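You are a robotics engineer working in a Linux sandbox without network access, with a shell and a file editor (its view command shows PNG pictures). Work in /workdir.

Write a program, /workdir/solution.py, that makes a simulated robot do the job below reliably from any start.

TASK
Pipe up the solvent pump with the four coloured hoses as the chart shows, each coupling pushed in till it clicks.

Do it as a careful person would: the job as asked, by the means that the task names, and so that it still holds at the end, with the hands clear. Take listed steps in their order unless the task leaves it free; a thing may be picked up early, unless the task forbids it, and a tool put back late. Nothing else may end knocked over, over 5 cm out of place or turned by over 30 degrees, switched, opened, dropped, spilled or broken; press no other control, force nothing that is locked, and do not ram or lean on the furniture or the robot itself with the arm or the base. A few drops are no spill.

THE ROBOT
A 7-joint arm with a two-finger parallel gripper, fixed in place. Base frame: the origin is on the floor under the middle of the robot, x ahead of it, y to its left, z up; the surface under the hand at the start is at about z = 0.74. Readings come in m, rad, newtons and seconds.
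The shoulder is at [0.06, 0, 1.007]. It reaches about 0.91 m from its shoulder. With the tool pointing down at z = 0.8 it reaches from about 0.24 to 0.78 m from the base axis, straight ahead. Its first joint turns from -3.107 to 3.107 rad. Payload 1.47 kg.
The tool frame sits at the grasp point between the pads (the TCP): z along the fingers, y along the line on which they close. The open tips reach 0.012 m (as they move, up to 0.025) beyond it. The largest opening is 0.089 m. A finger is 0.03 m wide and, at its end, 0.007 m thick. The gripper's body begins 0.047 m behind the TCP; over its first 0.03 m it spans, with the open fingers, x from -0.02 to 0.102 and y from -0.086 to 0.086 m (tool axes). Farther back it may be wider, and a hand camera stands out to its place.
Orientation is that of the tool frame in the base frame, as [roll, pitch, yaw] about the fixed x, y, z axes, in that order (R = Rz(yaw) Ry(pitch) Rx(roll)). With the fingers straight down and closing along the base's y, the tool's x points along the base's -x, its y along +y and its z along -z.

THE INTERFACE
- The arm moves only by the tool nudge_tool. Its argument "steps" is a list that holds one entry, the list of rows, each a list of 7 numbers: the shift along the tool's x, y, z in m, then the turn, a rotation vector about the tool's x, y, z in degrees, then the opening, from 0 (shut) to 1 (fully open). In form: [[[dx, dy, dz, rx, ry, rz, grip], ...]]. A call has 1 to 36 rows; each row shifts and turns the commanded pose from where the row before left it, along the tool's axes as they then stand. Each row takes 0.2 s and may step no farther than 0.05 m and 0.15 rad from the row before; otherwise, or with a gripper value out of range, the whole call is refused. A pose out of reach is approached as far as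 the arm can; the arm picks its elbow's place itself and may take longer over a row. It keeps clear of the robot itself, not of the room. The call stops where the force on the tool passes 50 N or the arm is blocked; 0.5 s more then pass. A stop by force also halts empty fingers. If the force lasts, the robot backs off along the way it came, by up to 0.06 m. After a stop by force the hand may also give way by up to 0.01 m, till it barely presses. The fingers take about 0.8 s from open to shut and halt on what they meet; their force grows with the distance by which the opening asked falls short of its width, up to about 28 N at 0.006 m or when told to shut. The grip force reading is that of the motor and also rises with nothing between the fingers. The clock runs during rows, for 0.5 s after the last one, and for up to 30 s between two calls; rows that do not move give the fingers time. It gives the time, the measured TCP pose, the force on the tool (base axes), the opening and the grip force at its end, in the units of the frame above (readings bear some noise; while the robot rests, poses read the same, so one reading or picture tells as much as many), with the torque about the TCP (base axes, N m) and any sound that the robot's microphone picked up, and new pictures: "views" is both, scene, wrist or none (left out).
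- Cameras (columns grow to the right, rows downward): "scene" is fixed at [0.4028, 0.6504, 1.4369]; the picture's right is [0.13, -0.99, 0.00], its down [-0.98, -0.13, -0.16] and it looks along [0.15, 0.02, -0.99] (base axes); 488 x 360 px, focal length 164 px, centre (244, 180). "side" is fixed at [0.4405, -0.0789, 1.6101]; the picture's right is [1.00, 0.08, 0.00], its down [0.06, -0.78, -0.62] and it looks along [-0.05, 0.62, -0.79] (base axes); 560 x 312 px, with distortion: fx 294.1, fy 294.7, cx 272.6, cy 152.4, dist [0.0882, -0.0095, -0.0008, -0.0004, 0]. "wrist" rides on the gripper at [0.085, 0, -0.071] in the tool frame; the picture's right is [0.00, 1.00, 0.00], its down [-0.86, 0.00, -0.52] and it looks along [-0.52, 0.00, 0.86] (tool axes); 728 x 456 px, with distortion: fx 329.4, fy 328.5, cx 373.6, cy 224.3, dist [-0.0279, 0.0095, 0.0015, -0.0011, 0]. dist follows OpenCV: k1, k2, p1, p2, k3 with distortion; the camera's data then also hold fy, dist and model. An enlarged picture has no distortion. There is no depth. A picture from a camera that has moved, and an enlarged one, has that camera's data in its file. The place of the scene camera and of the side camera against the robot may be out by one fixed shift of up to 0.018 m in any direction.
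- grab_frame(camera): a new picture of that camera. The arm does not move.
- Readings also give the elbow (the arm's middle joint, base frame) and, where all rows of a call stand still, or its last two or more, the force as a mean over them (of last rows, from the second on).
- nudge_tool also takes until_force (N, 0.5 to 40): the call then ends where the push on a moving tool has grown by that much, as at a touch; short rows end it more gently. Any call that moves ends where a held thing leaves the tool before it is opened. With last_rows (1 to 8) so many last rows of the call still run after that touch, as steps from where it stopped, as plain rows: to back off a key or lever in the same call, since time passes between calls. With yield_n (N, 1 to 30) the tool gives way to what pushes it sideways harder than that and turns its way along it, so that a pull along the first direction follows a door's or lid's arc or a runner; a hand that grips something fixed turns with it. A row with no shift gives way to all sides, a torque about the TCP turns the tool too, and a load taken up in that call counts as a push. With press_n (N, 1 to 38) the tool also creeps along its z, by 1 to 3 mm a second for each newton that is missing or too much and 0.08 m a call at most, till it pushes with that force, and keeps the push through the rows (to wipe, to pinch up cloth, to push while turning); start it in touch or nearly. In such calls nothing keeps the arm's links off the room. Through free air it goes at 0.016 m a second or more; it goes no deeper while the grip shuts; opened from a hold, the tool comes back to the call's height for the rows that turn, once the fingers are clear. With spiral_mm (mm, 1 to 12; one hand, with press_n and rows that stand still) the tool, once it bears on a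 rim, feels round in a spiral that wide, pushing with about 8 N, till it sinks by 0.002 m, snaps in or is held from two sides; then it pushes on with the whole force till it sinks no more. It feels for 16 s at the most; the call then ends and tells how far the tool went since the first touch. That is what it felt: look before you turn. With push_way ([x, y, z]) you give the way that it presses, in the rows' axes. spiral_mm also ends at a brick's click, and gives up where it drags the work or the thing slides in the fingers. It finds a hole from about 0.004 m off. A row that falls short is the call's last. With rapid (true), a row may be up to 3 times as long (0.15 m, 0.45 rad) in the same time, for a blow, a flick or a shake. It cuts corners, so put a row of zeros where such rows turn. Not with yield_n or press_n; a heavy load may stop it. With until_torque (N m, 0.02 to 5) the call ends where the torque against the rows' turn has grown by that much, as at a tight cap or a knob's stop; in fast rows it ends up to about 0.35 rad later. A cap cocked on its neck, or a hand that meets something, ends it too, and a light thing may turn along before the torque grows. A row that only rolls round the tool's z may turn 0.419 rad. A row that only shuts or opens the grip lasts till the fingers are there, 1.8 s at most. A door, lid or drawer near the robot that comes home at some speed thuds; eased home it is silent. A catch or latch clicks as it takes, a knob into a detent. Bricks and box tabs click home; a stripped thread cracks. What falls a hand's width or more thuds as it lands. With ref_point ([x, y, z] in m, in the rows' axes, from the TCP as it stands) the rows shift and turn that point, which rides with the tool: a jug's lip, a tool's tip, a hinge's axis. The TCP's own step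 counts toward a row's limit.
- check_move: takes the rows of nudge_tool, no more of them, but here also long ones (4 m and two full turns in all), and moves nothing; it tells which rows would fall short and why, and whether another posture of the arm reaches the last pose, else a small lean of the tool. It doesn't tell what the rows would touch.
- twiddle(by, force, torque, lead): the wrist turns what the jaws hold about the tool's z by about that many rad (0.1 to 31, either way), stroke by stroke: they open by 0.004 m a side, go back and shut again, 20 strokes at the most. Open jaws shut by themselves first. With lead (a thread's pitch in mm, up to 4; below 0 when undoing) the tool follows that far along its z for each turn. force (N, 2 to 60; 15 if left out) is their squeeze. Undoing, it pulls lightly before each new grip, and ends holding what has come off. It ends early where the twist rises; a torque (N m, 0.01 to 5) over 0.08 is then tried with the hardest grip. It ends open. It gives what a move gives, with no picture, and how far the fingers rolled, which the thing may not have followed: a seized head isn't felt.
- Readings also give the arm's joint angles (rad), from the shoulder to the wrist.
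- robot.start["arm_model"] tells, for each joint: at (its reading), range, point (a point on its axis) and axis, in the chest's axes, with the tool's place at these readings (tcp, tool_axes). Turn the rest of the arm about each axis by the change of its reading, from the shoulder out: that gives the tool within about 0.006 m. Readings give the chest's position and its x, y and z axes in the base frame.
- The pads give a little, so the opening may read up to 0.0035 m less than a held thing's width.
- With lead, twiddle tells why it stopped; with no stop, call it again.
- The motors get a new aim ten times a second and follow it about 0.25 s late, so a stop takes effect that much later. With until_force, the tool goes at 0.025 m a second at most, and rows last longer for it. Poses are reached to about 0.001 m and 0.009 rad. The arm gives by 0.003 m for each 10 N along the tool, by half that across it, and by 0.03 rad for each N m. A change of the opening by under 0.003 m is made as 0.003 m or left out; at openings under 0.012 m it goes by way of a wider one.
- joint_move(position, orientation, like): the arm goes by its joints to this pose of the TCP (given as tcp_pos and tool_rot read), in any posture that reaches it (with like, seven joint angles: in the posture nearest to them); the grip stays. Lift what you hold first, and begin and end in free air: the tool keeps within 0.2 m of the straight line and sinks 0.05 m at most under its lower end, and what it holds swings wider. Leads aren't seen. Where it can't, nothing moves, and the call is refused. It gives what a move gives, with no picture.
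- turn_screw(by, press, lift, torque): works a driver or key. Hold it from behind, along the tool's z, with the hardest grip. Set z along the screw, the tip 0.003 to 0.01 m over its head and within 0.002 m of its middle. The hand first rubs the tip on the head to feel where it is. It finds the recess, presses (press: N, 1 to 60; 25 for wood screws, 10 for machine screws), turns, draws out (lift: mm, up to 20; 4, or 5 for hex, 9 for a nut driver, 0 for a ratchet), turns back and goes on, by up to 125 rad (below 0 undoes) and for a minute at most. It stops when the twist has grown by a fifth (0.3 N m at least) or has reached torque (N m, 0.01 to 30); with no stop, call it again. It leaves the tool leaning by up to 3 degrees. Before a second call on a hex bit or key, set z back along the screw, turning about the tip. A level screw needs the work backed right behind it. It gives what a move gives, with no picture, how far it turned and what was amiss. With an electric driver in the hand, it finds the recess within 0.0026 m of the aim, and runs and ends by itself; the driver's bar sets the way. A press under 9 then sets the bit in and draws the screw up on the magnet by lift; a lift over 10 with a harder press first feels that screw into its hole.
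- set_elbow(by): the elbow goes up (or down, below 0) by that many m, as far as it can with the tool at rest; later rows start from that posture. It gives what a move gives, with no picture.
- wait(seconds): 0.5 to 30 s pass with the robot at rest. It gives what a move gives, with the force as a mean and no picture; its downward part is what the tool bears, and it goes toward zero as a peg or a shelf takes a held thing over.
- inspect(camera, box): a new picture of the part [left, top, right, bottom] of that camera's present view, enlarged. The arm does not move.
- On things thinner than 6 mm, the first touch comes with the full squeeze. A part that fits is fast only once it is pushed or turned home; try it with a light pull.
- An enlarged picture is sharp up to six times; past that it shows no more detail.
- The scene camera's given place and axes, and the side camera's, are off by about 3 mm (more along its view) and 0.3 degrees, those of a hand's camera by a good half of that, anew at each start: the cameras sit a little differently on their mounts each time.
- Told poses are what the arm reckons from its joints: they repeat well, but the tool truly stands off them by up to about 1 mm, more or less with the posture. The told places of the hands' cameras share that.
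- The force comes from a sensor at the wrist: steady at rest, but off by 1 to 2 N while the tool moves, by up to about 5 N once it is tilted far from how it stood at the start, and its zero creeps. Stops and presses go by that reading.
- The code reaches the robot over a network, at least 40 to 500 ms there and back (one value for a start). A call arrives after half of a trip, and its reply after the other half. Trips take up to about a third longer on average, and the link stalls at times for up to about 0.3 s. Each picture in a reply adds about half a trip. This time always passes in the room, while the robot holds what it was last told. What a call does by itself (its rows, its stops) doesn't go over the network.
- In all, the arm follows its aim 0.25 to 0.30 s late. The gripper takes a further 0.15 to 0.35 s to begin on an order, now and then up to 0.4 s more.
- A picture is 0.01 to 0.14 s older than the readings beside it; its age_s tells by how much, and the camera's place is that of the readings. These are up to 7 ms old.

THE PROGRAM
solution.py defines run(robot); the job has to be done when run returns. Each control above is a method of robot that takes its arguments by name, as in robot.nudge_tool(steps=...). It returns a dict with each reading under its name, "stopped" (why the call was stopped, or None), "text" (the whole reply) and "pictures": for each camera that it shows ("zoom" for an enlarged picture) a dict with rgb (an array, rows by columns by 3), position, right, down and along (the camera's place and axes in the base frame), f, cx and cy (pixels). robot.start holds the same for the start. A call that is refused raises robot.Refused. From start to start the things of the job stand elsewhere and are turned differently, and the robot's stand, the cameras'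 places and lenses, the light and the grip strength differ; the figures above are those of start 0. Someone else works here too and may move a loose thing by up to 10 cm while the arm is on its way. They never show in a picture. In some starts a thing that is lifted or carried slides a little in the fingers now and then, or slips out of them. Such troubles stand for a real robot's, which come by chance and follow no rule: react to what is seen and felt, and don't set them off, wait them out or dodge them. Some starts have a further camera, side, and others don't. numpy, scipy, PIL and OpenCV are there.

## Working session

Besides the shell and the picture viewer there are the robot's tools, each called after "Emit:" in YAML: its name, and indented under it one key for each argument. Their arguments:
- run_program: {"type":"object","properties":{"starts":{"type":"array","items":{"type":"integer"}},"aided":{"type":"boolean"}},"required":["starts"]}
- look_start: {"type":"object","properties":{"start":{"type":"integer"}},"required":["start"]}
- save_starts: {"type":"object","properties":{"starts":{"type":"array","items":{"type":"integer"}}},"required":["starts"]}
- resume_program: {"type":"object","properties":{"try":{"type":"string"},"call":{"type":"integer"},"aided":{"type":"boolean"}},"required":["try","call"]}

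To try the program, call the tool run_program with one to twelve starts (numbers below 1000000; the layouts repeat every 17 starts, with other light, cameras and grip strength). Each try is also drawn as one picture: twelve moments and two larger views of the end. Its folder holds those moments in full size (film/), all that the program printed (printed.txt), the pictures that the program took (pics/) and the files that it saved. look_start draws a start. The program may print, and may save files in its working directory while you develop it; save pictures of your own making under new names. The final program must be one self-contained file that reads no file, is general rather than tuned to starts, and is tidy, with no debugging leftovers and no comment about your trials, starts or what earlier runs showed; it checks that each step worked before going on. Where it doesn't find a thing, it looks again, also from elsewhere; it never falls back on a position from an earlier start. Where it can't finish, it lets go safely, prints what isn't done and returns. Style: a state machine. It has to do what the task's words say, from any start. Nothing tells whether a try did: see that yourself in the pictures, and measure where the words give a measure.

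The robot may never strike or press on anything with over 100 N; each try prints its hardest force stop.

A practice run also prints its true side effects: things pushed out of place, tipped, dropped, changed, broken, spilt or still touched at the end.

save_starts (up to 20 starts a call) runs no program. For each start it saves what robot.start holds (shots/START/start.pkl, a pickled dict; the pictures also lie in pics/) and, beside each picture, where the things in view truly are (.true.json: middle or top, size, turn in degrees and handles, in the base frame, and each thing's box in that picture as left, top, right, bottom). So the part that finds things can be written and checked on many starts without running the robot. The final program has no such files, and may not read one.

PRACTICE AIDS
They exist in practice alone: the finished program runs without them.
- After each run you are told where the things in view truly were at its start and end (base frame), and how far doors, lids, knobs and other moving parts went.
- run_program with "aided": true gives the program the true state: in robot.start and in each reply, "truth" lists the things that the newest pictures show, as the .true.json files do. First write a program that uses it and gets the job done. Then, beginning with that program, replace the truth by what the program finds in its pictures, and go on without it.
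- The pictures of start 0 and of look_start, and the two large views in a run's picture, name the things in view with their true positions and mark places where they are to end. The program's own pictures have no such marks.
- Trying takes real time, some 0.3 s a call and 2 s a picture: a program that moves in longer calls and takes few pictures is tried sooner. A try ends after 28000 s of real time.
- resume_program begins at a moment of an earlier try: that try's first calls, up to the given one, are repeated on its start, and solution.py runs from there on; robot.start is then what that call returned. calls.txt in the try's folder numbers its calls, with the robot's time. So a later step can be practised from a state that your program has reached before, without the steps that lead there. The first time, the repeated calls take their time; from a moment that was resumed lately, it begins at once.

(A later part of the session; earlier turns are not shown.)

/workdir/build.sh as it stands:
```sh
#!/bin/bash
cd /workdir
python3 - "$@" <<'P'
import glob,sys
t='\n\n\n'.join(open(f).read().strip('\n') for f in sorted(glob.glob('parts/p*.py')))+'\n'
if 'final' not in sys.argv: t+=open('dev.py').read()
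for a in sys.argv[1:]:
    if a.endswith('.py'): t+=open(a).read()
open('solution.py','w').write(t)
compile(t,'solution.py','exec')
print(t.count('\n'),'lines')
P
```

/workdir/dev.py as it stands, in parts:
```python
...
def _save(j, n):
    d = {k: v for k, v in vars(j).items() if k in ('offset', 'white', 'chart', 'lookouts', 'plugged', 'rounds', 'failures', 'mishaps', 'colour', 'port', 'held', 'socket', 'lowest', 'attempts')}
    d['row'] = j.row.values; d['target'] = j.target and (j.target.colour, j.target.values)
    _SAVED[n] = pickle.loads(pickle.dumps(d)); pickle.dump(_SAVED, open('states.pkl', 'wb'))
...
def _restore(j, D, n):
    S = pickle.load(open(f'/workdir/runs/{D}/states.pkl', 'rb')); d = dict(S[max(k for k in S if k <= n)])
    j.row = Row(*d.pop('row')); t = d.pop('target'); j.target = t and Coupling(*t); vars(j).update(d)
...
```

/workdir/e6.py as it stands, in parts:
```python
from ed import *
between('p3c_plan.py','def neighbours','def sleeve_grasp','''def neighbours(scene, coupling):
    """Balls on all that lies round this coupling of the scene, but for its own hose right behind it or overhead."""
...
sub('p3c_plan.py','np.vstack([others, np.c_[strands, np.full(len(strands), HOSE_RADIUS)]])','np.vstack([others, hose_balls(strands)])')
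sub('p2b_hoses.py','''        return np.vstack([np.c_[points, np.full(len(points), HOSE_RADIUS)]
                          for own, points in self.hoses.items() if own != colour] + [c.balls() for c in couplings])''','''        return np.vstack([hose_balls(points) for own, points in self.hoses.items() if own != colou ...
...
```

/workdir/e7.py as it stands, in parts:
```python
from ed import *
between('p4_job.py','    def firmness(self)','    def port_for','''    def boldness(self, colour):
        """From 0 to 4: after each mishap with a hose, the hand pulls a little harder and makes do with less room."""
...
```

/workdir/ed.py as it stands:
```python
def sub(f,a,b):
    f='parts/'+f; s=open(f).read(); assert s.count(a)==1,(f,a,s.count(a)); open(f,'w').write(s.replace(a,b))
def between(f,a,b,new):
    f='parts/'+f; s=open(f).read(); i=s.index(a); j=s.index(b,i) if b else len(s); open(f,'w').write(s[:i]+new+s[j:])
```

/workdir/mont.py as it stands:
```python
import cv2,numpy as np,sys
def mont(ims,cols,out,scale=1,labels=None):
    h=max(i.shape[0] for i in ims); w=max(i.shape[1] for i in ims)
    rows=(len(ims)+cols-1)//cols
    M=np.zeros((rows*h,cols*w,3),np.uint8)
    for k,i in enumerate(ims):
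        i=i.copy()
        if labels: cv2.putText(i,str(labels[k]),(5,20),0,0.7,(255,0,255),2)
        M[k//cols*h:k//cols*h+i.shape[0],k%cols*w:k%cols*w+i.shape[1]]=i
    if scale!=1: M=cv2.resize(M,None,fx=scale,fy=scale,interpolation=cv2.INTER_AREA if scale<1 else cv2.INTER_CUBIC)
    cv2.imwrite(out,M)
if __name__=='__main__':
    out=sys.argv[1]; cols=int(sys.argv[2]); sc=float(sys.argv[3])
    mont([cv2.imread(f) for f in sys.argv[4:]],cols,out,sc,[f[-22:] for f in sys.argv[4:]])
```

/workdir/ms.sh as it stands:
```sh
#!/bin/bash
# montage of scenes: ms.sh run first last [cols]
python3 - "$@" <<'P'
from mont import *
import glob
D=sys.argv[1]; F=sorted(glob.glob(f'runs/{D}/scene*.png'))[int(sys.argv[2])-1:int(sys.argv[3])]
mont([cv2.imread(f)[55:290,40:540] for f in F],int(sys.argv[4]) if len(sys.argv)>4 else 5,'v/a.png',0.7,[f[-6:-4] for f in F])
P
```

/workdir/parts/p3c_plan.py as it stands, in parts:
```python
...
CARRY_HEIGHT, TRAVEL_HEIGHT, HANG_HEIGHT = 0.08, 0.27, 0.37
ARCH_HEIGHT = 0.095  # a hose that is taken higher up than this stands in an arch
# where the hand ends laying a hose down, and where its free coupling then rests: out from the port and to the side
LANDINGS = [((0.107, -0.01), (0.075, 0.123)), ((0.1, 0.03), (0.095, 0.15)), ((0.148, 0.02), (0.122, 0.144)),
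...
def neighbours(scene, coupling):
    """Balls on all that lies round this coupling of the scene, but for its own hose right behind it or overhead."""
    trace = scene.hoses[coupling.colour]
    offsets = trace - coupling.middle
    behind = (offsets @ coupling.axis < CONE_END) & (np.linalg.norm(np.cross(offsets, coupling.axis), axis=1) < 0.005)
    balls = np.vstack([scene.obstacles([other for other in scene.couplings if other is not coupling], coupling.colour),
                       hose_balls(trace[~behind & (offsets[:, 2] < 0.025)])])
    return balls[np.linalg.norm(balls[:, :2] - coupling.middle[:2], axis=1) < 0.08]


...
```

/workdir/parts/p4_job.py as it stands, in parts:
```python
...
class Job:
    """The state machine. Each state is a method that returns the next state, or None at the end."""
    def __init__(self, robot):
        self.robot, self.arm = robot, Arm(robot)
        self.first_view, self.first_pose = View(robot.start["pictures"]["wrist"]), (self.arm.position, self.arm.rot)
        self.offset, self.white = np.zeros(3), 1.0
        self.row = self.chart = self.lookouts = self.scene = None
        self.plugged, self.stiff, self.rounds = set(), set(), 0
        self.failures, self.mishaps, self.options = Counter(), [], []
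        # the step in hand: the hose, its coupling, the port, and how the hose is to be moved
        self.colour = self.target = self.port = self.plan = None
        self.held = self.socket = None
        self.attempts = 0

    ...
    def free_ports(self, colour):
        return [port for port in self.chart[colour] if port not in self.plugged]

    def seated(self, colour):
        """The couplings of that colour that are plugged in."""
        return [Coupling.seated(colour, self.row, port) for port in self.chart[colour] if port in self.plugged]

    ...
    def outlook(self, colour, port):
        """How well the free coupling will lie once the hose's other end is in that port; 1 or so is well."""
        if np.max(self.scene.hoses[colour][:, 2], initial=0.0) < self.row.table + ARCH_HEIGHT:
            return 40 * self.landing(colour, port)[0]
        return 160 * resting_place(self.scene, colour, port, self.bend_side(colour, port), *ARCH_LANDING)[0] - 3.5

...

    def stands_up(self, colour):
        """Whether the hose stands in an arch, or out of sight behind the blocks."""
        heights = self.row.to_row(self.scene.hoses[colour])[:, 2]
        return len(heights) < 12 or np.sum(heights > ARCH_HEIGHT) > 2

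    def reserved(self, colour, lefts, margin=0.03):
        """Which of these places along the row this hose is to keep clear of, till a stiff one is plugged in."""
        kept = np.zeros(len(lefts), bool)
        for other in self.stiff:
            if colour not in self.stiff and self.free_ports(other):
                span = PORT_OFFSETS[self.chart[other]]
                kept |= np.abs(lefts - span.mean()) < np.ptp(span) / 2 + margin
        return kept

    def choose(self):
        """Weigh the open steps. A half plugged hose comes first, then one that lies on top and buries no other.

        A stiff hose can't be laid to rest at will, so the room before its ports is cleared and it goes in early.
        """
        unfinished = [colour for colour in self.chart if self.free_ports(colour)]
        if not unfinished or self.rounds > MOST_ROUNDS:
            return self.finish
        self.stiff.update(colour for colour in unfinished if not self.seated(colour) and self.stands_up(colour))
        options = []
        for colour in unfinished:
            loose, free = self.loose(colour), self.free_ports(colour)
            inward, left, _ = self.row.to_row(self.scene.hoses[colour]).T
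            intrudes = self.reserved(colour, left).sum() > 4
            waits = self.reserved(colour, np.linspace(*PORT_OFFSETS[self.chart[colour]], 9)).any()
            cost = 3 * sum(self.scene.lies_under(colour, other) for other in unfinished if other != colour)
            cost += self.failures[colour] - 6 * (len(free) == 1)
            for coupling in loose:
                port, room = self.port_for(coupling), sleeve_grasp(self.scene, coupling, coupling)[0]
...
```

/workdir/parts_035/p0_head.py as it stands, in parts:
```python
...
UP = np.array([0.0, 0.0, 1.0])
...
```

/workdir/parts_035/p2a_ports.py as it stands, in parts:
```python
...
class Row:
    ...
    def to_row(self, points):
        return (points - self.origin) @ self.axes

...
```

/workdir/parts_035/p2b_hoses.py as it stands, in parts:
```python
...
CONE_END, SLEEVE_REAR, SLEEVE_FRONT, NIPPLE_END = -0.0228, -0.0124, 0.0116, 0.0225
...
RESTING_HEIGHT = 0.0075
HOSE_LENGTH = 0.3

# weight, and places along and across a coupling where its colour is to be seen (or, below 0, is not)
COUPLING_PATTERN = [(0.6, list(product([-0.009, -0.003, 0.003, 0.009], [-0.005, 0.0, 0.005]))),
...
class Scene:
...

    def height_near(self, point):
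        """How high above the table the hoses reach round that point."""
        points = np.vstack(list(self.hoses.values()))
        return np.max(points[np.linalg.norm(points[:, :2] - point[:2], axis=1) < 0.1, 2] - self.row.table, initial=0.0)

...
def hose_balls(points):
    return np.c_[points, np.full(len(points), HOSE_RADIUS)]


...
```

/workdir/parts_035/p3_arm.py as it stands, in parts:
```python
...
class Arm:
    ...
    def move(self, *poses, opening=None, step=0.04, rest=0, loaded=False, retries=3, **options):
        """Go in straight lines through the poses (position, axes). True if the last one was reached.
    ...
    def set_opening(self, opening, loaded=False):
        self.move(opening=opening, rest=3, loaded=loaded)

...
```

```bash
cd /workdir; grep -a "try_seat\|gaps" runs/035_start306/log.txt | sed 's/survey: \(#[0-9]*\).*| in/\1/' | cut -c1-170; python3 sm.py runs/035_start298 | cut -c1-170; ./ms.sh 035_start298 1 30
```

```text
[27 t53 r66] #1 [] gaps {} shows []
[59 t139 r193] push: snap 2.1/3(1,-2) 3.6/3(0,0) 4.8/6(1,0) 6.5/7(0,1) 7.3/11(0,-0) 8.0/14(0,-1) 11.8/9(0,2) off [-0.8  1.4] -> try_seat
[62 t145 r200] try_seat: -0.3/-2 0.2/11 0.0/0 ok
[86 t199 r248] #2 [4] gaps {4: -0.1} shows [1.0]
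[113 t248 r292] push: snap 2.2/3(-1,-0) 3.6/6(1,0) 5.4/6(-0,1) 6.1/9(0,0) 6.8/12(1,-1) 7.8/16(3,-1) 11.4/11(1,1) off [0.8 0.6] -> try_seat
[116 t254 r297] try_seat: -0.1/-6 0.1/11 0.0/0 ok
[132 t292 r327] #3 [1, 4] gaps {1: -0.0, 4: -0.2} shows [1.0, 1.0]
[165 t376 r413] push: snap 2.3/2(-1,1) 4.1/5(-2,1) 6.1/6(-2,1) 7.0/10(-3,-1) 7.4/12(-2,0) 8.2/16(-3,-0) 12.1/10(-1,3) off [0.3 1. ] -> try_seat
[168 t381 r418] try_seat: -0.1/-5 0.1/12 0.0/0 ok
[185 t421 r448] #4 [1, 4, 7] gaps {1: 0.1, 4: 0.0, 7: 0.0} shows [1.0, 1.0, 1.0]
[213 t477 r514] push: snap 0.7/2(-0,0) 1.8/4(-1,1) 4.1/6(-0,0) 4.8/8(-1,0) 5.6/11(-1,-0) 6.3/15(-1,-1) 10.4/11(-0,1) off [ 0.4 -0.4] -> try_seat
[216 t483 r522] try_seat: -0.1/-6 0.1/10 0.0/0 ok
[234 t524 r560] #5 [1, 4, 6, 7] gaps {1: 0.0, 4: -0.0, 6: -0.0, 7: 0.2} shows [1.0, 1.0, 1.0, 1.0]
[268 t616 r661] push: snap 0.7/2(-1,-1) 2.9/5(-2,-1) 4.4/5(-2,0) 5.4/8(-1,-1) 6.1/12(-2,-1) 6.7/15(-2,-0) 10.9/8(-0,2) off [-0.2  1.8] -> try_seat
[271 t622 r666] try_seat: -0.1/-6 0.2/12 0.0/0 ok
[288 t663 r696] #6 [1, 4, 5, 6, 7] gaps {1: -0.0, 4: -0.1, 5: 0.2, 6: -0.1, 7: 0.2} shows [1.0, 1.0, 1.0, 1.0, 1.0]
[317 t719 r752] push: snap 1.4/2(0,-1) 2.6/4(-1,0) 3.9/7(0,-1) 5.1/6(-0,0) 5.9/10(1,-1) 7.2/14(2,-0) 11.1/9(1,2) off [-0.2  1.7] -> try_seat
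[320 t725 r758] try_seat: -0.1/-6 0.2/12 0.0/0 ok
[336 t763 r797] #7 [1, 2, 4, 5, 6, 7] gaps {1: 0.1, 2: 0.2, 4: 0.4, 5: 0.1, 6: -0.0, 7: 0.3} shows [1.0, 1.0, 1.0, 1.0, 1.0, 1.0]
[371 t877 r971] #8 [1, 2, 4, 5, 6, 7] gaps {1: 0.4, 2: 0.2, 4: 0.1, 5: 0.3, 6: -0.1, 7: 0.1} shows [1.0, 1.0, 1.0, 1.0, 1.0, 1.0]
[402 t963 r1108] push: snap -0.4/1(0,-0) 0.8/4(0,0) 3.2/6(1,-0) 3.6/7(0,1) 4.6/11(2,-1) 5.2/14(2,-1) 9.2/10(0,1) off [0.8 1.1] -> try_seat
[405 t969 r1116] try_seat: 0.0/-5 0.2/11 0.0/0 ok
[424 t1013 r1167] #9 [1, 2, 3, 4, 5, 6, 7] gaps {1: 0.2, 2: 0.3, 3: 0.5, 4: 0.1, 5: 0.2, 6: -0.0, 7: 0.3} shows [1.0, 1.0, 1.0, 1.0, 1.0, 1.0, 1.0]
[452 t1071 r1250] push: snap 0.9/2(-1,-1) 2.1/4(-1,-0) 4.1/5(0,-0) 5.1/8(1,-0) 5.8/11(2,-1) 6.5/15(3,-0) 10.5/9(-0,3) off [1.  0.7] -> try_seat
[455 t1076 r1256] try_seat: -0.1/-6 0.1/12 0.0/0 ok
[478 t1119 r1297] #10 [0, 1, 2, 3, 4, 5, 6, 7] gaps {0: -0.1, 1: 0.2, 2: 0.3, 3: 0.4, 4: 0.2, 5: 0.1, 6: -0.1, 7: 0.2} shows [1.0, 1.0, 1.0, 1.0, 1.0, 1.0, 1.0, 1.0]
== runs/035_start298
#1@20
#2@34 grasp red[-86,127,8]h-5p1>6 z26.5 OK15N
#3@84 grasp red[-79,-269,7]h-23p6>7 z25.4 OK14N
#4@133 fetch green o5.0 z25.8 [-222,94,25]>[-225,200]
#5@173 fetch blue o4.3 z25.6 [-192,-55,25]>[-225,270]
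#6@205 fetch yellow o4.0 z131.7 [74,-163,132]>[-130,0]
#7@246 grasp yellow[-121,-53,7]h-14p2>5 z29.3 ALIGNFAIL
#8@294 grasp yellow[-90,-78,7]h-18p1>5 z30.0 ALIGNFAIL
#9@340 grasp yellow[-90,-88,8]h-24p4>5 z29.7 no10Nd0.7 ALIGNFAIL
#10@391 grasp yellow[-78,-79,7]h-16p3>5 z26.2 OK16N
#11@446 grasp yellow[-78,-27,7]h2p3>2 z25.8 OK15N !483:3N !484:16N !486:14N !488:6N
#12@511 grasp yellow[-14,86,30]h1p2>2 z46.0 <pop> OK16N !549:8N
#13@570 grasp yellow[-13,87,30]h-0p2>2 z83.1 FAIL sh [0.86 0.97] open 0.0317
#14@596 grasp yellow[-13,87,30]h1p4>2 z83.5 FAIL sh [1. 1.] open 0.0271
#15@618 grasp yellow[-13,87,30]h0p4>2 !627:3N z82.4 FAIL sh [0.89 0.94] open 0.0317
#16@651 grasp yellow[-13,87,30]h1p2>2 z83.1 FAIL sh [0.89 0.92] open 0.0221
#17@689 fetch blue o4.0 z25.9 [-226,275,25]>[-225,270]
#18@732 fetch blue o4.0 z25.9 [-222,287,25]>[-225,270]
#19@768 fetch blue o4.3 z25.5 [-214,298,25]>[-225,270]
#20@813 fetch green o4.3 z26.1 [-202,257,25]>[-225,-240]
#21@847 grasp blue[-211,236,10]h11p9>3 z27.6 OK15N
#22@913 grasp blue[-75,156,7]h29p1>0 z26.4 OK15N
#23@969 fetch green o4.3 z25.9 [-240,-274,25]>[-185,210]
#24@1008 grasp green[-91,325,8]h41p0>1 z28.1 OK16N
#25@1062 grasp green[-80,-14,8]h-30p3>4 z26.4 OK15N
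#26@1122 grasp yellow[-14,86,30]h6p-1>2 z49.9 <pop> OK32N !1163:3N !1164:9N !1166:10N <pop>
#27@1182 pull yellow[-22,35,9]h3p8 survey yellow[-22,35,9]h3p8
#28@1196 pull yellow[-23,36,9]h2p10 !1202:3N o4.0 z96.0 [-12,31,92]>[-45,39]
#29@1230 pull yellow[-19,41,8]h27p-0 survey yellow[-19,41,8]h27p-0
#30@1244 pull yellow !1251:3N o20.5 z88.0 [-23,-29,83]>[-89,-39] MISS
#31@1271 pull yellow !1277:4N o4.0 z88.1 [-21,31,87]>[-99,19]
#32@1305 grasp green[-14,-37,30]h0p0>4 z80.2 FAIL sh [0.84 0.96] open 0.0221
#33@1336 pull green o4.0 z37.4 [-96,-19,38]>[-161,55]
#34@1363 pull green o4.0 z40.4 [-83,-23,41]>[-158,42] !1374:3N
#35@1396 pull green o4.0 z33.1 [-112,-9,34]>[-152,30] !1402:3N
#36@1423 pull green o4.0 z41.3 [-67,-27,43]>[-151,23] !1434:6N <pop> !1435:6N
#37@1452 pull green[-37,-48,7]h-35p2 !1458:4N o4.3 z27.9 [-88,-10,25]>[-137,6]
#38@1488 grasp green[-85,-30,7]h-42p-2>4 z26.0 OK19N
#39@1545 pull yellow finish yellow[-35,-27,17]h-58p0
```

View /workdir/v/a.png

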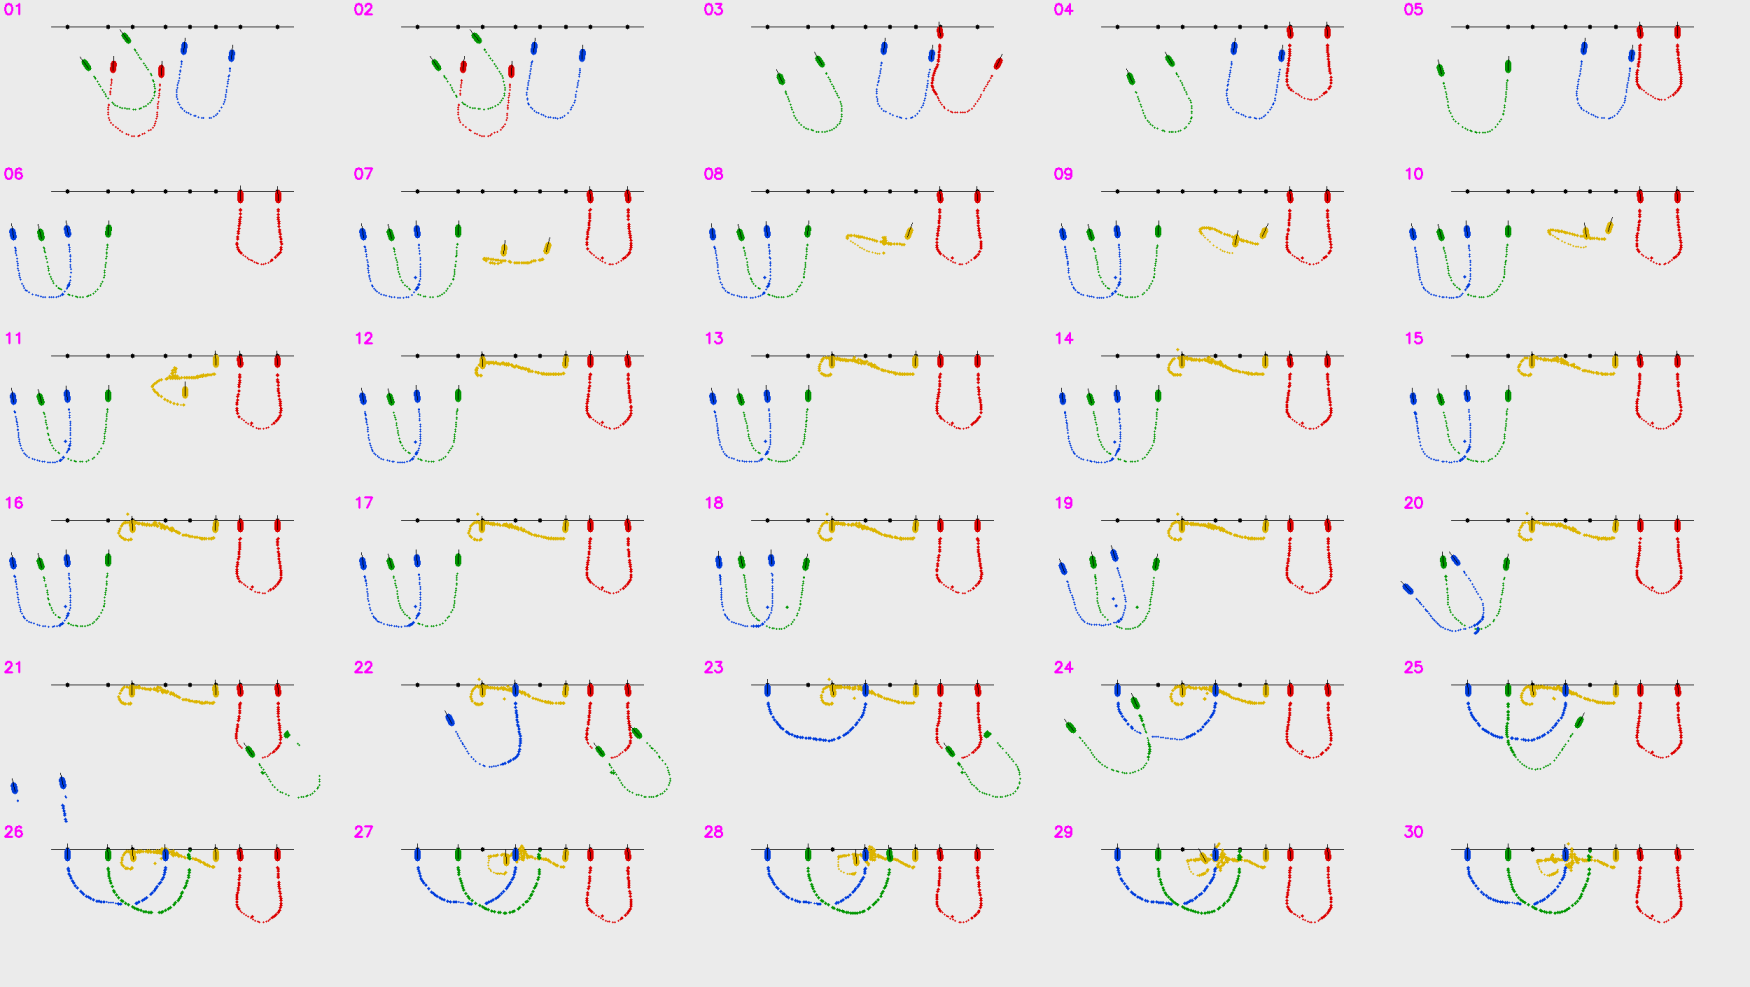

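```bash
cd /workdir && awk '/survey: #7 /,/survey: #15 /' runs/035_start298/log.txt | sed 's/survey: \(#[0-9]*\).*| in/\1/' | grep -av "follow\|choose" | cut -c1-250; sed -n '476,492p;543,552p' runs/035_start298/moves.txt | cut -c1-130
```

```text
[246 t555 r643] #7 [6, 7] gaps {6: -0.1, 7: 0.2} shows [1.0, 1.0]
[246 t555 r643] next_option: grasp yellow yellow[-121, -53, 7]h-14p2 5
[262 t585 r667] grasp:  sh [0.97 0.86] open 0.0155 z 29.3 held (array([-5. ,  0. , 21.8]), 0.03) -> carry
[275 t626 r720] align:  sh [0.45, 0.41, 0.41, 0.32, 0.27] held [ 9.8  0.6 16.1] -> put_down
      call 277 nudge_tool stopped: stopped in row 5: the force on the tool changed by as much a [-0.1, 0.9, -0.7]
[277 t631 r725] put_down: 
[294 t665 r765] #8 [6, 7] gaps {6: -0.1, 7: 0.2} shows [1.0, 1.0]
[294 t665 r765] next_option: grasp yellow yellow[-90, -78, 7]h-18p1 5
[312 t702 r805] grasp:  sh [0.94 0.83] open 0.0152 z 30.0 held (array([-4.3,  0. , 22.7]), 0.03) -> carry
[325 t742 r877] align:  sh [0.32, 0.41, 0.18, 0.36, 0.37] held [10.9  0.5 16.5] -> put_down
      call 327 nudge_tool stopped: stopped in row 5: the force on the tool changed by as much a [-0.2, 1.1, 0.3]
[327 t746 r884] put_down: 
[340 t772 r921] #9 [6, 7] gaps {6: -0.1, 7: 0.1} shows [1.0, 1.0]
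[340 t772 r921] next_option: grasp yellow yellow[-90, -88, 8]h-24p4 5
[356 t804 r956] grasp:  sh [0.97 0.78] open 0.0152 z 29.7 held (array([-5. ,  0. , 21.9]), 0.03) -> carry
[369 t845 r1039] align:  sh [0.36, 0.27, 0.55, 0.18, 0.24] held [ 0.  -0.7 21.4] -> push
[374 t854 r1053] push:  0.7/2(0,-0) 0.7/6(-0,-1) 0.7/10(-1,-0) -15.6/-0(-0,0) off [2.  0.4] -> align
[376 t854 r1056] align:  sh [0.68, 0.41, 0.41, 0.68, 0.36] held [ 5.  -0.  20.1] -> put_down
      call 378 nudge_tool stopped: stopped in row 6: the force on the tool changed by as much a [-0.4, 0.8, -0.4]
[378 t859 r1063] put_down: 
[391 t885 r1103] #10 [6, 7] gaps {6: -0.3, 7: 0.1} shows [1.0, 1.0]
[391 t885 r1103] next_option: grasp yellow yellow[-78, -79, 7]h-16p3 5
[407 t915 r1138] grasp:  sh [0.97 1.  ] open 0.0152 z 26.2 held (array([-7.1,  0. , 18.8]), -0.0) -> carry
[420 t955 r1222] align:  sh [0.86, 0.91, 0.32, 0.5, 0.45] held [-6.4  0.  18.3] -> push
[430 t970 r1245] push: snap 0.4/6(-2,-4) 1.3/3(-0,1) 2.4/5(0,1) 4.4/6(-0,1) 5.0/9(-0,-1) 5.8/12(-0,0) 6.1/13(-0,1) 7.1/16(-1,-0) 10.4/13(-0,2) off [0.8 0.7] -> try_seat
[433 t975 r1250] try_seat: -0.1/-5 0.1/6 0.0/0 ok
[446 t1002 r1283] #11 [5, 6, 7] gaps {5: -0.1, 6: -0.2, 7: 0.2} shows [1.0, 1.0, 1.0]
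[446 t1002 r1283] next_option: grasp yellow yellow[-78, -27, 7]h2p3 2
[461 t1031 r1312] grasp:  sh [0.94 0.97] open 0.0149 z 25.8 held (array([-7. ,  0. , 18.4]), -0.0) -> carry
[470 t1045 r1342] align:  sh [0.77, 0.59, 0.5, 0.59, 0.77] held [-7.3 -0.2 18.1] -> push
[478 t1057 r1362] push: snap 0.5/3(-1,-1) 2.3/4(-1,-1) 3.2/7(-1,-0) 4.9/7(-0,0) 5.6/11(-1,0) 6.8/15(-1,-1) 10.6/9(1,3) off [1.2 1.6] -> try_seat
[481 t1062 r1370] try_seat: -0.2/-9 0.1/8 0.0/0 ok
      call 483 nudge_tool stopped: stopped in row 2: the force on the tool changed by as much a [-0.9, -1.8, -2.8]
      call 484 nudge_tool stopped: stopped in row 1: the force on the tool changed by as much a [-0.3, -13.1, -8.6]
      call 486 nudge_tool stopped: stopped in row 1: the force on the tool changed by as much a [-1.2, -10.9, -8.1]
      call 488 nudge_tool stopped: stopped in row 4: the force on the tool changed by as much a [-2.3, -0.3, -5.3]
[511 t1118 r1441] #12 [5, 6, 7] gaps {2: 2.8, 5: 0.5, 6: -0.0, 7: 0.1} shows [1.0, 1.0, 1.0]
[511 t1118 r1441] next_option: grasp yellow yellow[-14, 86, 30]h1p2 2
[529 t1156 r1481] grasp:  sh [0.78 1.  ] open 0.0158 z 46.0 held (array([-8.4, -0. , 16.8]), 0.04) -> carry
      call 530 heard pop
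[534 t1160 r1489] align:  sh [0.91, 0.91, 0.82, 0.41, 0.91] held [-8.8 -0.2 17. ] -> push
[543 t1174 r1508] push: snap 2.3/3(-0,-2) 3.0/4(-1,-0) 5.7/6(0,-1) 6.1/7(-1,0) 6.5/10(0,-2) 7.0/13(-0,-1) 7.8/16(0,-3) 11.2/11(-1,4) off [-0.2  1.7] -> try_seat
[546 t1178 r1517] try_seat: 0.0/-6 0.1/8 0.0/0 ok
      call 548 nudge_tool stopped: stopped in row 2: the force on the tool changed by as much a [-0.5, 0.1, -1.3]
      call 549 nudge_tool stopped: stopped in row 1: the force on the tool changed by as much a [0.1, -4.9, -6.3]
      call 551 nudge_tool stopped: stopped in row 1: the force on the tool changed by as much a [-1.6, -1.1, -1.1]
[570 t1223 r1570] #13 [5, 6, 7] gaps {2: 1.8, 5: 0.8, 6: -0.0, 7: 0.0} shows [1.0, 1.0, 1.0]
[570 t1223 r1570] next_option: grasp yellow yellow[-13, 87, 30]h-0p2 2
      call 583 nudge_tool stopped: stopped in row 5: the force on the tool changed by as much a [-1.7, 1.4, -0.2]
[584 t1251 r1598] grasp:  sh [0.86 0.97] open 0.0317 z 83.1 held (array([-8.8, -0.2, 17. ]), 0.06) -> withdraw
[596 t1276 r1630] #14 [5, 6, 7] gaps {5: 0.7, 6: -0.1, 7: 0.1} shows [1.0, 1.0, 1.0]
[596 t1276 r1630] next_option: grasp yellow yellow[-13, 87, 30]h1p4 2
[606 t1299 r1652] grasp:  sh [1. 1.] open 0.0271 z 83.5 held (array([-8.8, -0.2, 17. ]), 0.06) -> withdraw
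[618 t1323 r1684] #15 [5, 6, 7] gaps {5: 0.8, 6: -0.0, 7: 0.2} shows [1.0, 1.0, 1.0]
621 nudge_tool 1337.8 [0.4787, 0.0762, 0.8822] [-3.141, 0.075, 3.137] [-0.8, 0.7, -0.1] 0.0215 [1.63, 1.375, -1.834, 2.292, 1.299,
623 nudge_tool 1340.6 [0.4782, 0.0773, 0.848] [3.138, 0.009, 3.11] [-0.5, 1.1, 0.0] 0.0267 [1.588, 1.374, -1.744, 2.265, 1.318, 1.
625 nudge_tool 1343.2 [0.4784, 0.0764, 0.8231] [3.138, 0.009, 3.11] [-0.3, 1.1, 0.4] 0.0267 [1.587, 1.403, -1.686, 2.283, 1.377, 1
627 nudge_tool 1345.5 [0.4773, 0.0747, 0.8221] [-3.11, -0.012, -2.77] [-2.3, 1.7, 0.5] 0.0317 [1.597, 1.382, -1.672, 2.276, 1.337,
629 nudge_tool 1349.3 [0.4768, 0.0742, 0.8823] [-3.11, -0.007, -2.768] [-0.3, 1.1, -0.2] 0.0317 [1.599, 1.333, -1.813, 2.232, 1.21
630 nudge_tool 1359.4 [0.3696, 0.0738, 1.009] [-3.11, -0.009, -2.768] [-0.3, 0.9, -0.2] 0.0597 [1.824, 1.349, -2.262, 2.32, 0.887,
631 nudge_tool 1360.3 [0.3692, 0.0729, 1.0091] [-3.11, -0.009, -2.768] [-0.4, 1.0, -0.3] 0.0597 [1.822, 1.347, -2.262, 2.321, 0.88
632 joint_move 1362.8 [0.346, 0.1283, 1.0092] [2.752, 0.627, -0.95] [0.4, 1.2, -0.1] 0.0597 [1.686, 0.475, -1.756, 1.976, 0.562, 2
633 joint_move 1365.4 [0.323, 0.184, 1.009] [-2.471, -0.037, 1.213] [0.0, 1.0, -0.2] 0.0597 [1.091, -0.195, -0.747, 2.124, 0.328, 
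634 joint_move 1367.9 [0.3005, 0.2404, 1.0098] [-3.138, 0.004, 3.14] [-0.3, 1.0, -0.1] 0.0597 [0.789, -0.469, -0.002, 2.363, -0.00
635 nudge_tool 1369.5 [0.3004, 0.2397, 1.0394] [3.136, -0.007, 3.138] [-0.6, 0.8, 0.0] 0.0888 [0.791, -0.475, -0.009, 2.283, 0.003
637 nudge_tool 1371.7 [0.4296, 0.109, 0.9788] [3.136, -0.419, 3.138] [0.0, 1.0, -0.4] 0.0888 [0.613, 0.054, -0.398, 1.923, 0.113, 
639 nudge_tool 1373.9 [0.2991, -0.0103, 1.0687] [3.138, 0.0, 3.136] [-0.9, 0.9, -0.1] 0.0888 [0.504, -0.895, -0.326, 2.405, -0.25,
641 nudge_tool 1375.2 [0.2983, -0.0104, 1.0087] [3.138, -0.004, 3.136] [-0.7, 0.7, -0.1] 0.0888 [0.553, -0.956, -0.41, 2.587, -0.3
642 joint_move 1378.1 [0.322, -0.05, 1.0092] [3.136, 0.257, 0.981] [-0.3, 0.9, -0.3] 0.0888 [-0.143, -0.635, 0.113, 2.47, -0.157, 
643 joint_move 1381.0 [0.3453, -0.0898, 1.009] [2.772, -0.026, -1.114] [-0.1, 0.9, -0.3] 0.0888 [-0.81, -0.454, 0.576, 2.276, -0.0
644 joint_move 1383.9 [0.3695, -0.1302, 1.0097] [3.138, -0.419, 3.14] [-0.4, 0.7, -0.1] 0.0888 [-1.534, -0.34, 1.086, 2.046, 0.094
707 nudge_tool 1529.6 [0.2759, 0.2605, 0.767] [3.136, -0.002, 1.402] [-0.5, 0.8, -0.2] 0.004 [0.819, 0.016, 0.059, 2.728, -0.01, 0
708 nudge_tool 1531.3 [0.276, 0.2605, 0.7677] [3.136, -0.004, 1.402] [-0.6, 0.8, 0.0] 0.0221 [0.819, 0.012, 0.059, 2.728, -0.01, 0
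709 nudge_tool 1534.4 [0.2758, 0.2603, 0.8277] [3.136, -0.004, 1.402] [-0.7, 0.7, -0.4] 0.0221 [0.904, -0.192, -0.024, 2.7, -0.014
710 nudge_tool 1542.5 [0.2755, 0.2595, 1.0084] [3.136, -0.004, 1.402] [-0.7, 0.8, -0.5] 0.0601 [0.887, -0.482, -0.003, 2.379, -0.0
711 nudge_tool 1546.2 [0.3001, 0.2393, 1.0381] [3.135, 0.002, 3.14] [-0.8, 0.8, -0.3] 0.0888 [1.208, -0.518, -0.339, 2.292, -0.168
713 nudge_tool 1547.4 [0.3, 0.2391, 1.0084] [3.136, 0.002, 3.138] [-0.9, 0.8, -0.1] 0.0888 [1.201, -0.51, -0.347, 2.37, -0.173, 1.
714 joint_move 1549.0 [0.3702, 0.1095, 1.0094] [3.14, -0.415, 3.14] [-0.4, 1.0, -0.5] 0.0888 [1.477, -0.38, -1.063, 2.066, -0.129,
715 nudge_tool 1550.3 [0.4299, 0.1104, 0.9797] [3.14, -0.424, 3.14] [-0.2, 1.1, -0.5] 0.0888 [1.415, 0.166, -1.257, 1.908, 0.211, 
717 nudge_tool 1551.7 [0.3692, 0.1107, 1.0094] [3.14, -0.427, 3.136] [-0.2, 1.1, -0.3] 0.0888 [1.463, -0.356, -1.059, 2.061, -0.10
718 joint_move 1553.0 [0.3346, 0.0507, 1.0099] [3.04, -0.267, -3.089] [-0.3, 0.8, -0.4] 0.0888 [1.049, -0.674, -0.749, 2.318, -0.2
```

```bash
cd /workdir && python3 wv.py 035_start298:12; cat wv.py
```

```text
# python3 wv.py DIR:k[:view] ...  -> montage of one survey view per round
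from t4 import *
ims=[];L=[]
for a in sys.argv[1:]:
    p=a.split(':'); row,V=views_of('runs/'+p[0],int(p[1])); v=V[int(p[2]) if len(p)>2 else 2]
    ims.append(cv2.rotate(v.rgb[20:330,60:668,::-1].clip(0,255).astype(np.uint8),cv2.ROTATE_180)); L.append(a)
mont(ims,3,'v/a.png',1,L)
```

View /workdir/v/a.png

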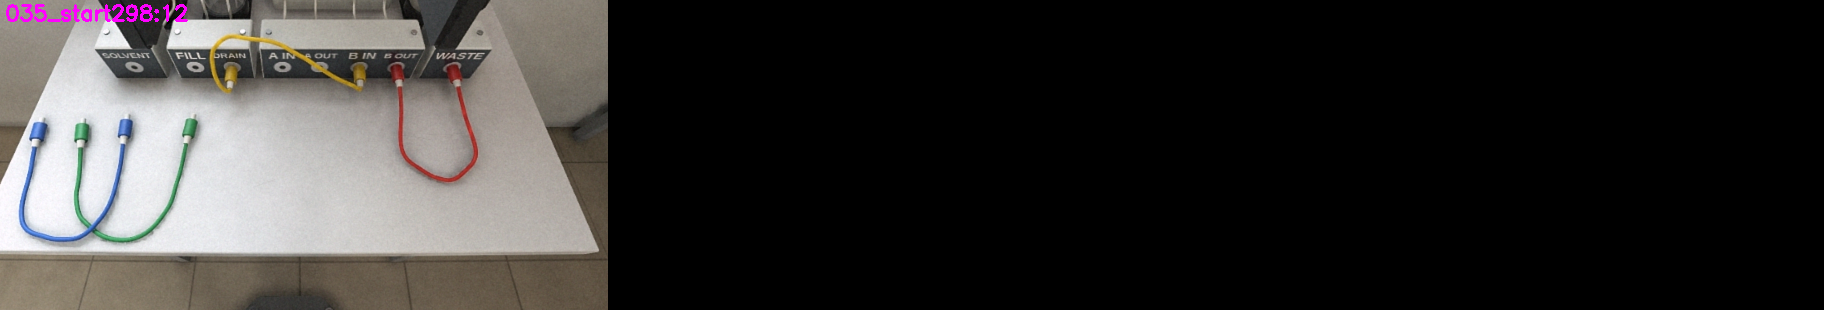

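```bash
cd /workdir && cat > x_w1.py <<'E'
DEV_START=298
def snap(j,name,cams=('scene','side')):
    ims=[]
    for cam in cams:
        try: p=j.robot.grab_frame(camera=cam)['pictures'][cam]
        except Exception as e: continue
        d=j.arm.position+[0,0,0.03]-np.array(p['position']); z=d@np.array(p['along'])
        u=p['cx']+p['f']*(d@np.array(p['right']))/z; v=p['cy']+p['f']*(d@np.array(p['down']))/z; r=p['f']*0.16/z
        H,W=p['rgb'].shape[:2]
        q=j.robot.inspect(camera=cam,box=[int(max(0,u-r)),int(max(0,v-r*.75)),int(min(W-1,u+r)),int(min(H-1,v+r*.75))])['pictures']['zoom']
        ims.append(cv2.resize(np.array(q['rgb'])[:,:,::-1],(560,420)))
    w=np.array(j.robot.grab_frame(camera='wrist')['pictures']['wrist']['rgb'])[:,:,::-1]
    ims.append(cv2.resize(cv2.rotate(w,cv2.ROTATE_180),(670,420)))
    cv2.imwrite(name+'.png',np.hstack(ims))
def rep(j,s): print(s,(j.row.to_row(j.arm.position)*1000).round(1),'F',(j.arm.force@j.row.axes).round(1),j.arm.opening,j.arm.reply['stopped'] and 'STOP',j.arm.reply.get('heard'),flush=True)
def DEV_BEGIN(j):
    _restore(j,'035_start298',481); a=j.arm; a.grip=0
    snap(j,'w0'); rep(j,'held')
    a.set_opening(max(a.opening+0.011,0.022),loaded=True); rep(j,'open')
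    for k in range(8):
        a.move((a.aim+0.008*UP,a.aim_rot),rest=2,loaded=True); rep(j,f'up{k}')
        if k==2: snap(j,'w1')
        if np.linalg.norm(a.force)>5: break
    snap(j,'w2')
    return None
E
./build.sh x_w1.py
```

```text
1687 lines
```

Emit:
resume_program:
  try: "035_start298"
  call: 481

```text
start 298: the program ran to its end; ended at 1079 s after 25 calls; force stops 0; side effects: none; picture: runs/036_start298/film.png
truly, at the start (base frame, m): green hose middle [0.372, 0.08, 0.745]; green coupling middle [0.418, 0.174, 0.748], turned -55.0 degrees; green coupling middle [0.476, 0.088, 0.747], turned -56.0 degrees; red hose middle [0.319, 0.074, 0.743]; red coupling middle [0.414, 0.117, 0.747], turned -97.0 degrees; red coupling middle [0.404, 0.014, 0.747], turned -95.0 degrees; blue hose middle [0.356, -0.072, 0.743]; blue coupling middle [0.454, -0.035, 0.747], turned -99.0 degrees; blue coupling middle [0.438, -0.137, 0.747], turned -98.0 degrees; yellow hose middle [0.568, -0.178, 0.805]; yellow coupling middle [0.597, -0.144, 0.75], turned -95.0 degrees; yellow coupling middle [0.578, -0.256, 0.748], turned -94.0 degrees
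truly, at the end (base frame, m): green hose middle [0.323, 0.195, 0.743]; green coupling middle [0.409, 0.263, 0.747], turned -82.0 degrees; green coupling middle [0.417, 0.146, 0.747], turned -84.0 degrees; red hose middle [0.398, -0.196, 0.756]; red coupling middle [0.488, -0.155, 0.77], turned -90.0 degrees; red coupling middle [0.488, -0.235, 0.77], turned -90.0 degrees; blue hose middle [0.321, 0.263, 0.745]; blue coupling middle [0.413, 0.216, 0.747], turned -83.0 degrees; yellow hose middle [0.478, 0.052, 0.769]; yellow coupling middle [0.414, 0.035, 0.748], turned -177.0 degrees; yellow coupling middle [0.465, 0.017, 0.75], turned -163.0 degrees
held [-20.1  85.7  55.7] F [-3.2  1.3 -0.2] 0.004 None None
open [-20.2  85.9  55.6] F [-1.8  1.8 -0.7] 0.0221 None None
up0 [-20.3  85.8  64. ] F [-1.8  1.3 -1.1] 0.0221 None None
up1 [-20.3  85.3  72.5] F [-2.   1.5 -1.2] 0.0221 None None
up2 [-20.3  85.1  80.1] F [-1.1  1.  -0.7] 0.0221 None None
up3 [-20.3  85.   87.6] F [-1.3  0.7 -0.9] 0.0221 None None
up4 [-20.3  85.2  96.6] F [-0.6  0.7 -0.4] 0.0221 None None
up5 [-19.4  84.9 103.8] F [-0.5  0.9 -0.4] 0.0221 None None
up6 [-19.9  85.8 112.3] F [-0.7  0.8 -0.3] 0.0221 None None
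up7 [-19.8  85.2 120.1] F [-0.7  0.8 -0.3] 0.0221 None None
```

```bash
cd /workdir && cat > x_e.py <<'E'
from ed import *
sub('p3c_plan.py',"""    \"\"\"Balls on all that lies round this coupling of the scene, but for its own hose right behind it or overhead.\"\"\"
    trace = scene.hoses[coupling.colour]
    offsets = trace - coupling.middle
    behind = (offsets @ coupling.axis < CONE_END) & (np.linalg.norm(np.cross(offsets, coupling.axis), axis=1) < 0.005)
""","""    \"\"\"Balls on all that lies round this coupling of the scene, but for its own hose right behind it or in an arch.\"\"\"
    trace = scene.hoses[coupling.colour]
    offsets = trace - coupling.middle
    behind = (offsets @ coupling.axis < CONE_END) & (np.linalg.norm(np.cross(offsets, coupling.axis), axis=1) < 0.005)
    counts = ~behind & (offsets[:, 2] < 0.025) & (not scene.arches(coupling.colour))
""")
sub('p3c_plan.py',"hose_balls(trace[~behind & (offsets[:, 2] < 0.025)])])","hose_balls(trace[counts])])")
sub('p3c_plan.py',"""ARCH_HEIGHT = 0.095  # a hose that is taken higher up than this stands in an arch
""","")
sub('p2b_hoses.py',"""HOSE_LENGTH = 0.3
""","""HOSE_LENGTH = 0.3
ARCH_HEIGHT = 0.085  # a hose that rises higher than this stands in an arch
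""")
sub('p2b_hoses.py',"""    def height_near(self, point):
""","""    def arches(self, colour):
        return np.sum(self.hoses[colour][:, 2] > self.row.table + ARCH_HEIGHT) > 2

    def height_near(self, point):
""")
sub('p4_job.py',"""        if np.max(self.scene.hoses[colour][:, 2], initial=0.0) < self.row.table + ARCH_HEIGHT:
""","""        if colour not in self.stiff:
""")
between('p4_job.py',"    def stands_up(self, colour):","    def reserved(","")
sub('p4_job.py',"""        self.stiff.update(colour for colour in unfinished if not self.seated(colour) and self.stands_up(colour))
""","""        self.stiff.update(colour for colour in unfinished if not self.seated(colour)
                          and (self.scene.arches(colour) or len(self.scene.hoses[colour]) < 12))
""")
E
python3 x_e.py; cat ed.py; grep -n "def reserved" -B4 parts/p4_job.py; grep -a "move_hose\|survey: #7" runs/035_start298/log.txt | cut -c1-60; awk '$1>=222 && $1<=236' runs/035_start298/moves.txt | cut -c1-120
```

```text
def sub(f,a,b):
    f='parts/'+f; s=open(f).read(); assert s.count(a)==1,(f,a,s.count(a)); open(f,'w').write(s.replace(a,b))
def between(f,a,b,new):
    f='parts/'+f; s=open(f).read(); i=s.index(a); j=s.index(b,i) if b else len(s); open(f,'w').write(s[:i]+new+s[j:])
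219-                depth = sum(cover for own, cover in covers.items() if len(self.free_ports(own)) < 2)
220-                cost += (depth + covers[colour]) ** 2 - depth ** 2
221-        return cost
222-
223:    def reserved(self, colour, lefts, margin=0.03):
[142 t277 r340] take_hose: from 0.02 open 0.005 z 25.8 path 
[150 t316 r389] move_hose: 
[184 t381 r433] take_hose: from 0.02 open 0.0043 z 25.6 path
[192 t427 r511] move_hose: 
[228 t501 r577] take_hose: from 0.02 open 0.004 z 131.7 path
[233 t532 r615] move_hose: 
[246 t555 r643] survey: #7 yellow[-121, -53, 7]h-14p2 yellow
[699 t1489 r1839] take_hose: from 0.02 open 0.004 z 25.9 pat
[707 t1530 r1900] move_hose: 
[738 t1595 r1959] take_hose: from 0.02 open 0.004 z 25.9 pat
[746 t1635 r2015] move_hose: 
[779 t1709 r2081] take_hose: from 0.02 open 0.0043 z 25.5 pa
[787 t1745 r2128] move_hose: 
[823 t1821 r2197] take_hose: from 0.02 open 0.0043 z 26.1 pa
[831 t1876 r2288] move_hose: 
[977 t2185 r2645] take_hose: from 0.02 open 0.0043 z 25.9 pa
[985 t2240 r2719] move_hose: 
[1204 t2694 r3422] take_hose: from 0.02 open 0.004 z 96.0 pa
[1208 t2701 r3437] move_hose: 
[1279 t2864 r3624] take_hose: from 0.02 open 0.004 z 88.1 pa
[1283 t2873 r3640] move_hose: 
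[1341 t2998 r3790] take_hose: from 0.02 open 0.004 z 37.4 pa
[1343 t3000 r3795] move_hose: 
[1373 t3076 r3874] take_hose: from 0.037 open 0.004 z 40.4 p
[1375 t3078 r3880] move_hose: 
[1401 t3150 r3970] take_hose: from 0.02 open 0.004 z 33.1 pa
[1403 t3153 r3978] move_hose: 
[1433 t3231 r4075] take_hose: from 0.02 open 0.004 z 41.3 pa
[1435 t3233 r4080] move_hose: 
[1460 t3298 r4164] take_hose: from 0.02 open 0.0043 z 27.9 p
[1464 t3308 r4186] move_hose: 
222 joint_move 487.1 [0.369, -0.1541, 1.0091] [2.962, 0.005, 0.508] [0.2, 0.8, -0.3] 0.0884 [-0.103, -0.585, -0.241, 2.4
223 joint_move 489.9 [0.3687, -0.1735, 1.0095] [3.14, -0.003, -1.541] [-0.2, 0.5, -0.4] 0.0884 [-0.499, -0.419, -0.009, 
224 nudge_tool 492.2 [0.5735, -0.1726, 0.9723] [3.14, 0.007, -1.534] [-0.1, 0.4, -0.1] 0.0205 [-0.4, 0.241, 0.082, 1.723
225 nudge_tool 495.9 [0.573, -0.1729, 0.9065] [3.14, 0.007, -1.534] [0.1, 0.6, -0.4] 0.0205 [-0.393, 0.297, 0.073, 1.841
226 nudge_tool 497.8 [0.5733, -0.1734, 0.877] [3.14, 0.007, -1.534] [0.1, 0.5, -0.5] 0.0205 [-0.389, 0.335, 0.068, 1.876
227 nudge_tool 499.2 [0.5733, -0.1739, 0.8715] [3.14, 0.007, -1.534] [0.0, 0.7, -0.2] 0.0205 [-0.389, 0.344, 0.066, 1.88
228 nudge_tool 501.3 [0.5733, -0.1739, 0.8714] [3.14, 0.007, -1.534] [0.1, 0.3, -0.2] 0.004 [-0.389, 0.344, 0.066, 1.881
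229 nudge_tool 502.9 [0.5728, -0.1722, 0.8932] [-3.138, 0.005, -1.533] [0.2, 0.5, -0.9] 0.004 [-0.386, 0.307, 0.066, 1.8
230 nudge_tool 510.7 [0.5728, -0.173, 1.0695] [-3.14, 0.005, -1.533] [0.1, 0.8, -1.0] 0.004 [-0.372, 0.222, 0.052, 1.471
231 nudge_tool 521.8 [0.3688, -0.0102, 1.0698] [3.14, 0.0, -1.62] [0.2, 0.8, -0.9] 0.004 [-0.318, -0.593, 0.206, 2.269, 
232 nudge_tool 529.6 [0.3691, -0.0096, 0.893] [-3.137, 0.002, -1.63] [-0.1, 0.9, -0.5] 0.004 [-0.304, -0.48, 0.272, 2.70
233 nudge_tool 531.5 [0.3693, -0.0095, 0.8733] [-3.137, 0.002, -1.63] [0.0, 0.8, -0.2] 0.004 [-0.305, -0.435, 0.283, 2.7
234 nudge_tool 533.3 [0.3692, -0.0095, 0.8733] [-3.137, 0.002, -1.63] [0.2, 0.8, -0.4] 0.0221 [-0.305, -0.435, 0.283, 2.
235 nudge_tool 536.4 [0.3688, -0.0095, 0.9335] [-3.137, 0.002, -1.63] [0.2, 0.8, -0.7] 0.0221 [-0.304, -0.548, 0.253, 2.
236 nudge_tool 540.4 [0.3686, -0.0102, 1.0108] [-3.137, 0.002, -1.63] [0.2, 0.8, -0.8] 0.0601 [-0.312, -0.606, 0.222, 2.
```

```bash
cd /workdir && cat > x_snap.py <<'E'
def snap(j,name,cams=('scene','side')):
    ims=[]
    for cam in cams:
        try: p=j.robot.grab_frame(camera=cam)['pictures'][cam]
        except Exception as e: continue
        d=j.arm.position+[0,0,0.03]-np.array(p['position']); z=d@np.array(p['along'])
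        u=p['cx']+p['f']*(d@np.array(p['right']))/z; v=p['cy']+p['f']*(d@np.array(p['down']))/z; r=p['f']*0.16/z
        H,W=p['rgb'].shape[:2]
        q=j.robot.inspect(camera=cam,box=[int(max(0,u-r)),int(max(0,v-r*.75)),int(min(W-1,u+r)),int(min(H-1,v+r*.75))])['pictures']['zoom']
        ims.append(cv2.resize(np.array(q['rgb'])[:,:,::-1],(560,420)))
    w=np.array(j.robot.grab_frame(camera='wrist')['pictures']['wrist']['rgb'])[:,:,::-1]
    ims.append(cv2.resize(cv2.rotate(w,cv2.ROTATE_180),(670,420)))
    cv2.imwrite(name+'.png',np.hstack(ims))
def rep(j,s): print(s,(j.row.to_row(j.arm.position)*1000).round().astype(int),'F',(j.arm.force@j.row.axes).round(1),j.arm.opening,j.arm.reply['stopped'] and 'STOP' or '',j.arm.reply.get('heard') or '',flush=True)
E
cat > x_w1.py <<'E'
DEV_START=298
_letgo=Job.let_go
def let_go(j):
    a=j.arm
    if not (j.colour=='yellow' and not j.free_ports('yellow')): return _letgo(j)
    snap(j,'w0'); rep(j,'held')
    a.set_opening(max(a.opening+0.011,0.022),loaded=True); rep(j,'open')
    for k in range(12):
        a.move((a.aim+0.008*UP,a.aim_rot),rest=2,loaded=True); rep(j,f'up{k}')
        if k==2: snap(j,'w1')
        if np.linalg.norm(a.force)>4.5: break
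    snap(j,'w2')
    return None
Job.let_go=let_go
def DEV_BEGIN(j):
    _restore(j,'035_start298',236); j.rounds=0; j.failures=Counter(); j.mishaps=[]; j.stiff={'yellow'}
    return j.survey
MOST_ROUNDS=6
E
./build.sh x_snap.py x_w1.py; sed -i "s/'lowest', 'attempts')/'stiff', 'attempts')/" dev.py
```

```text
1694 lines
```

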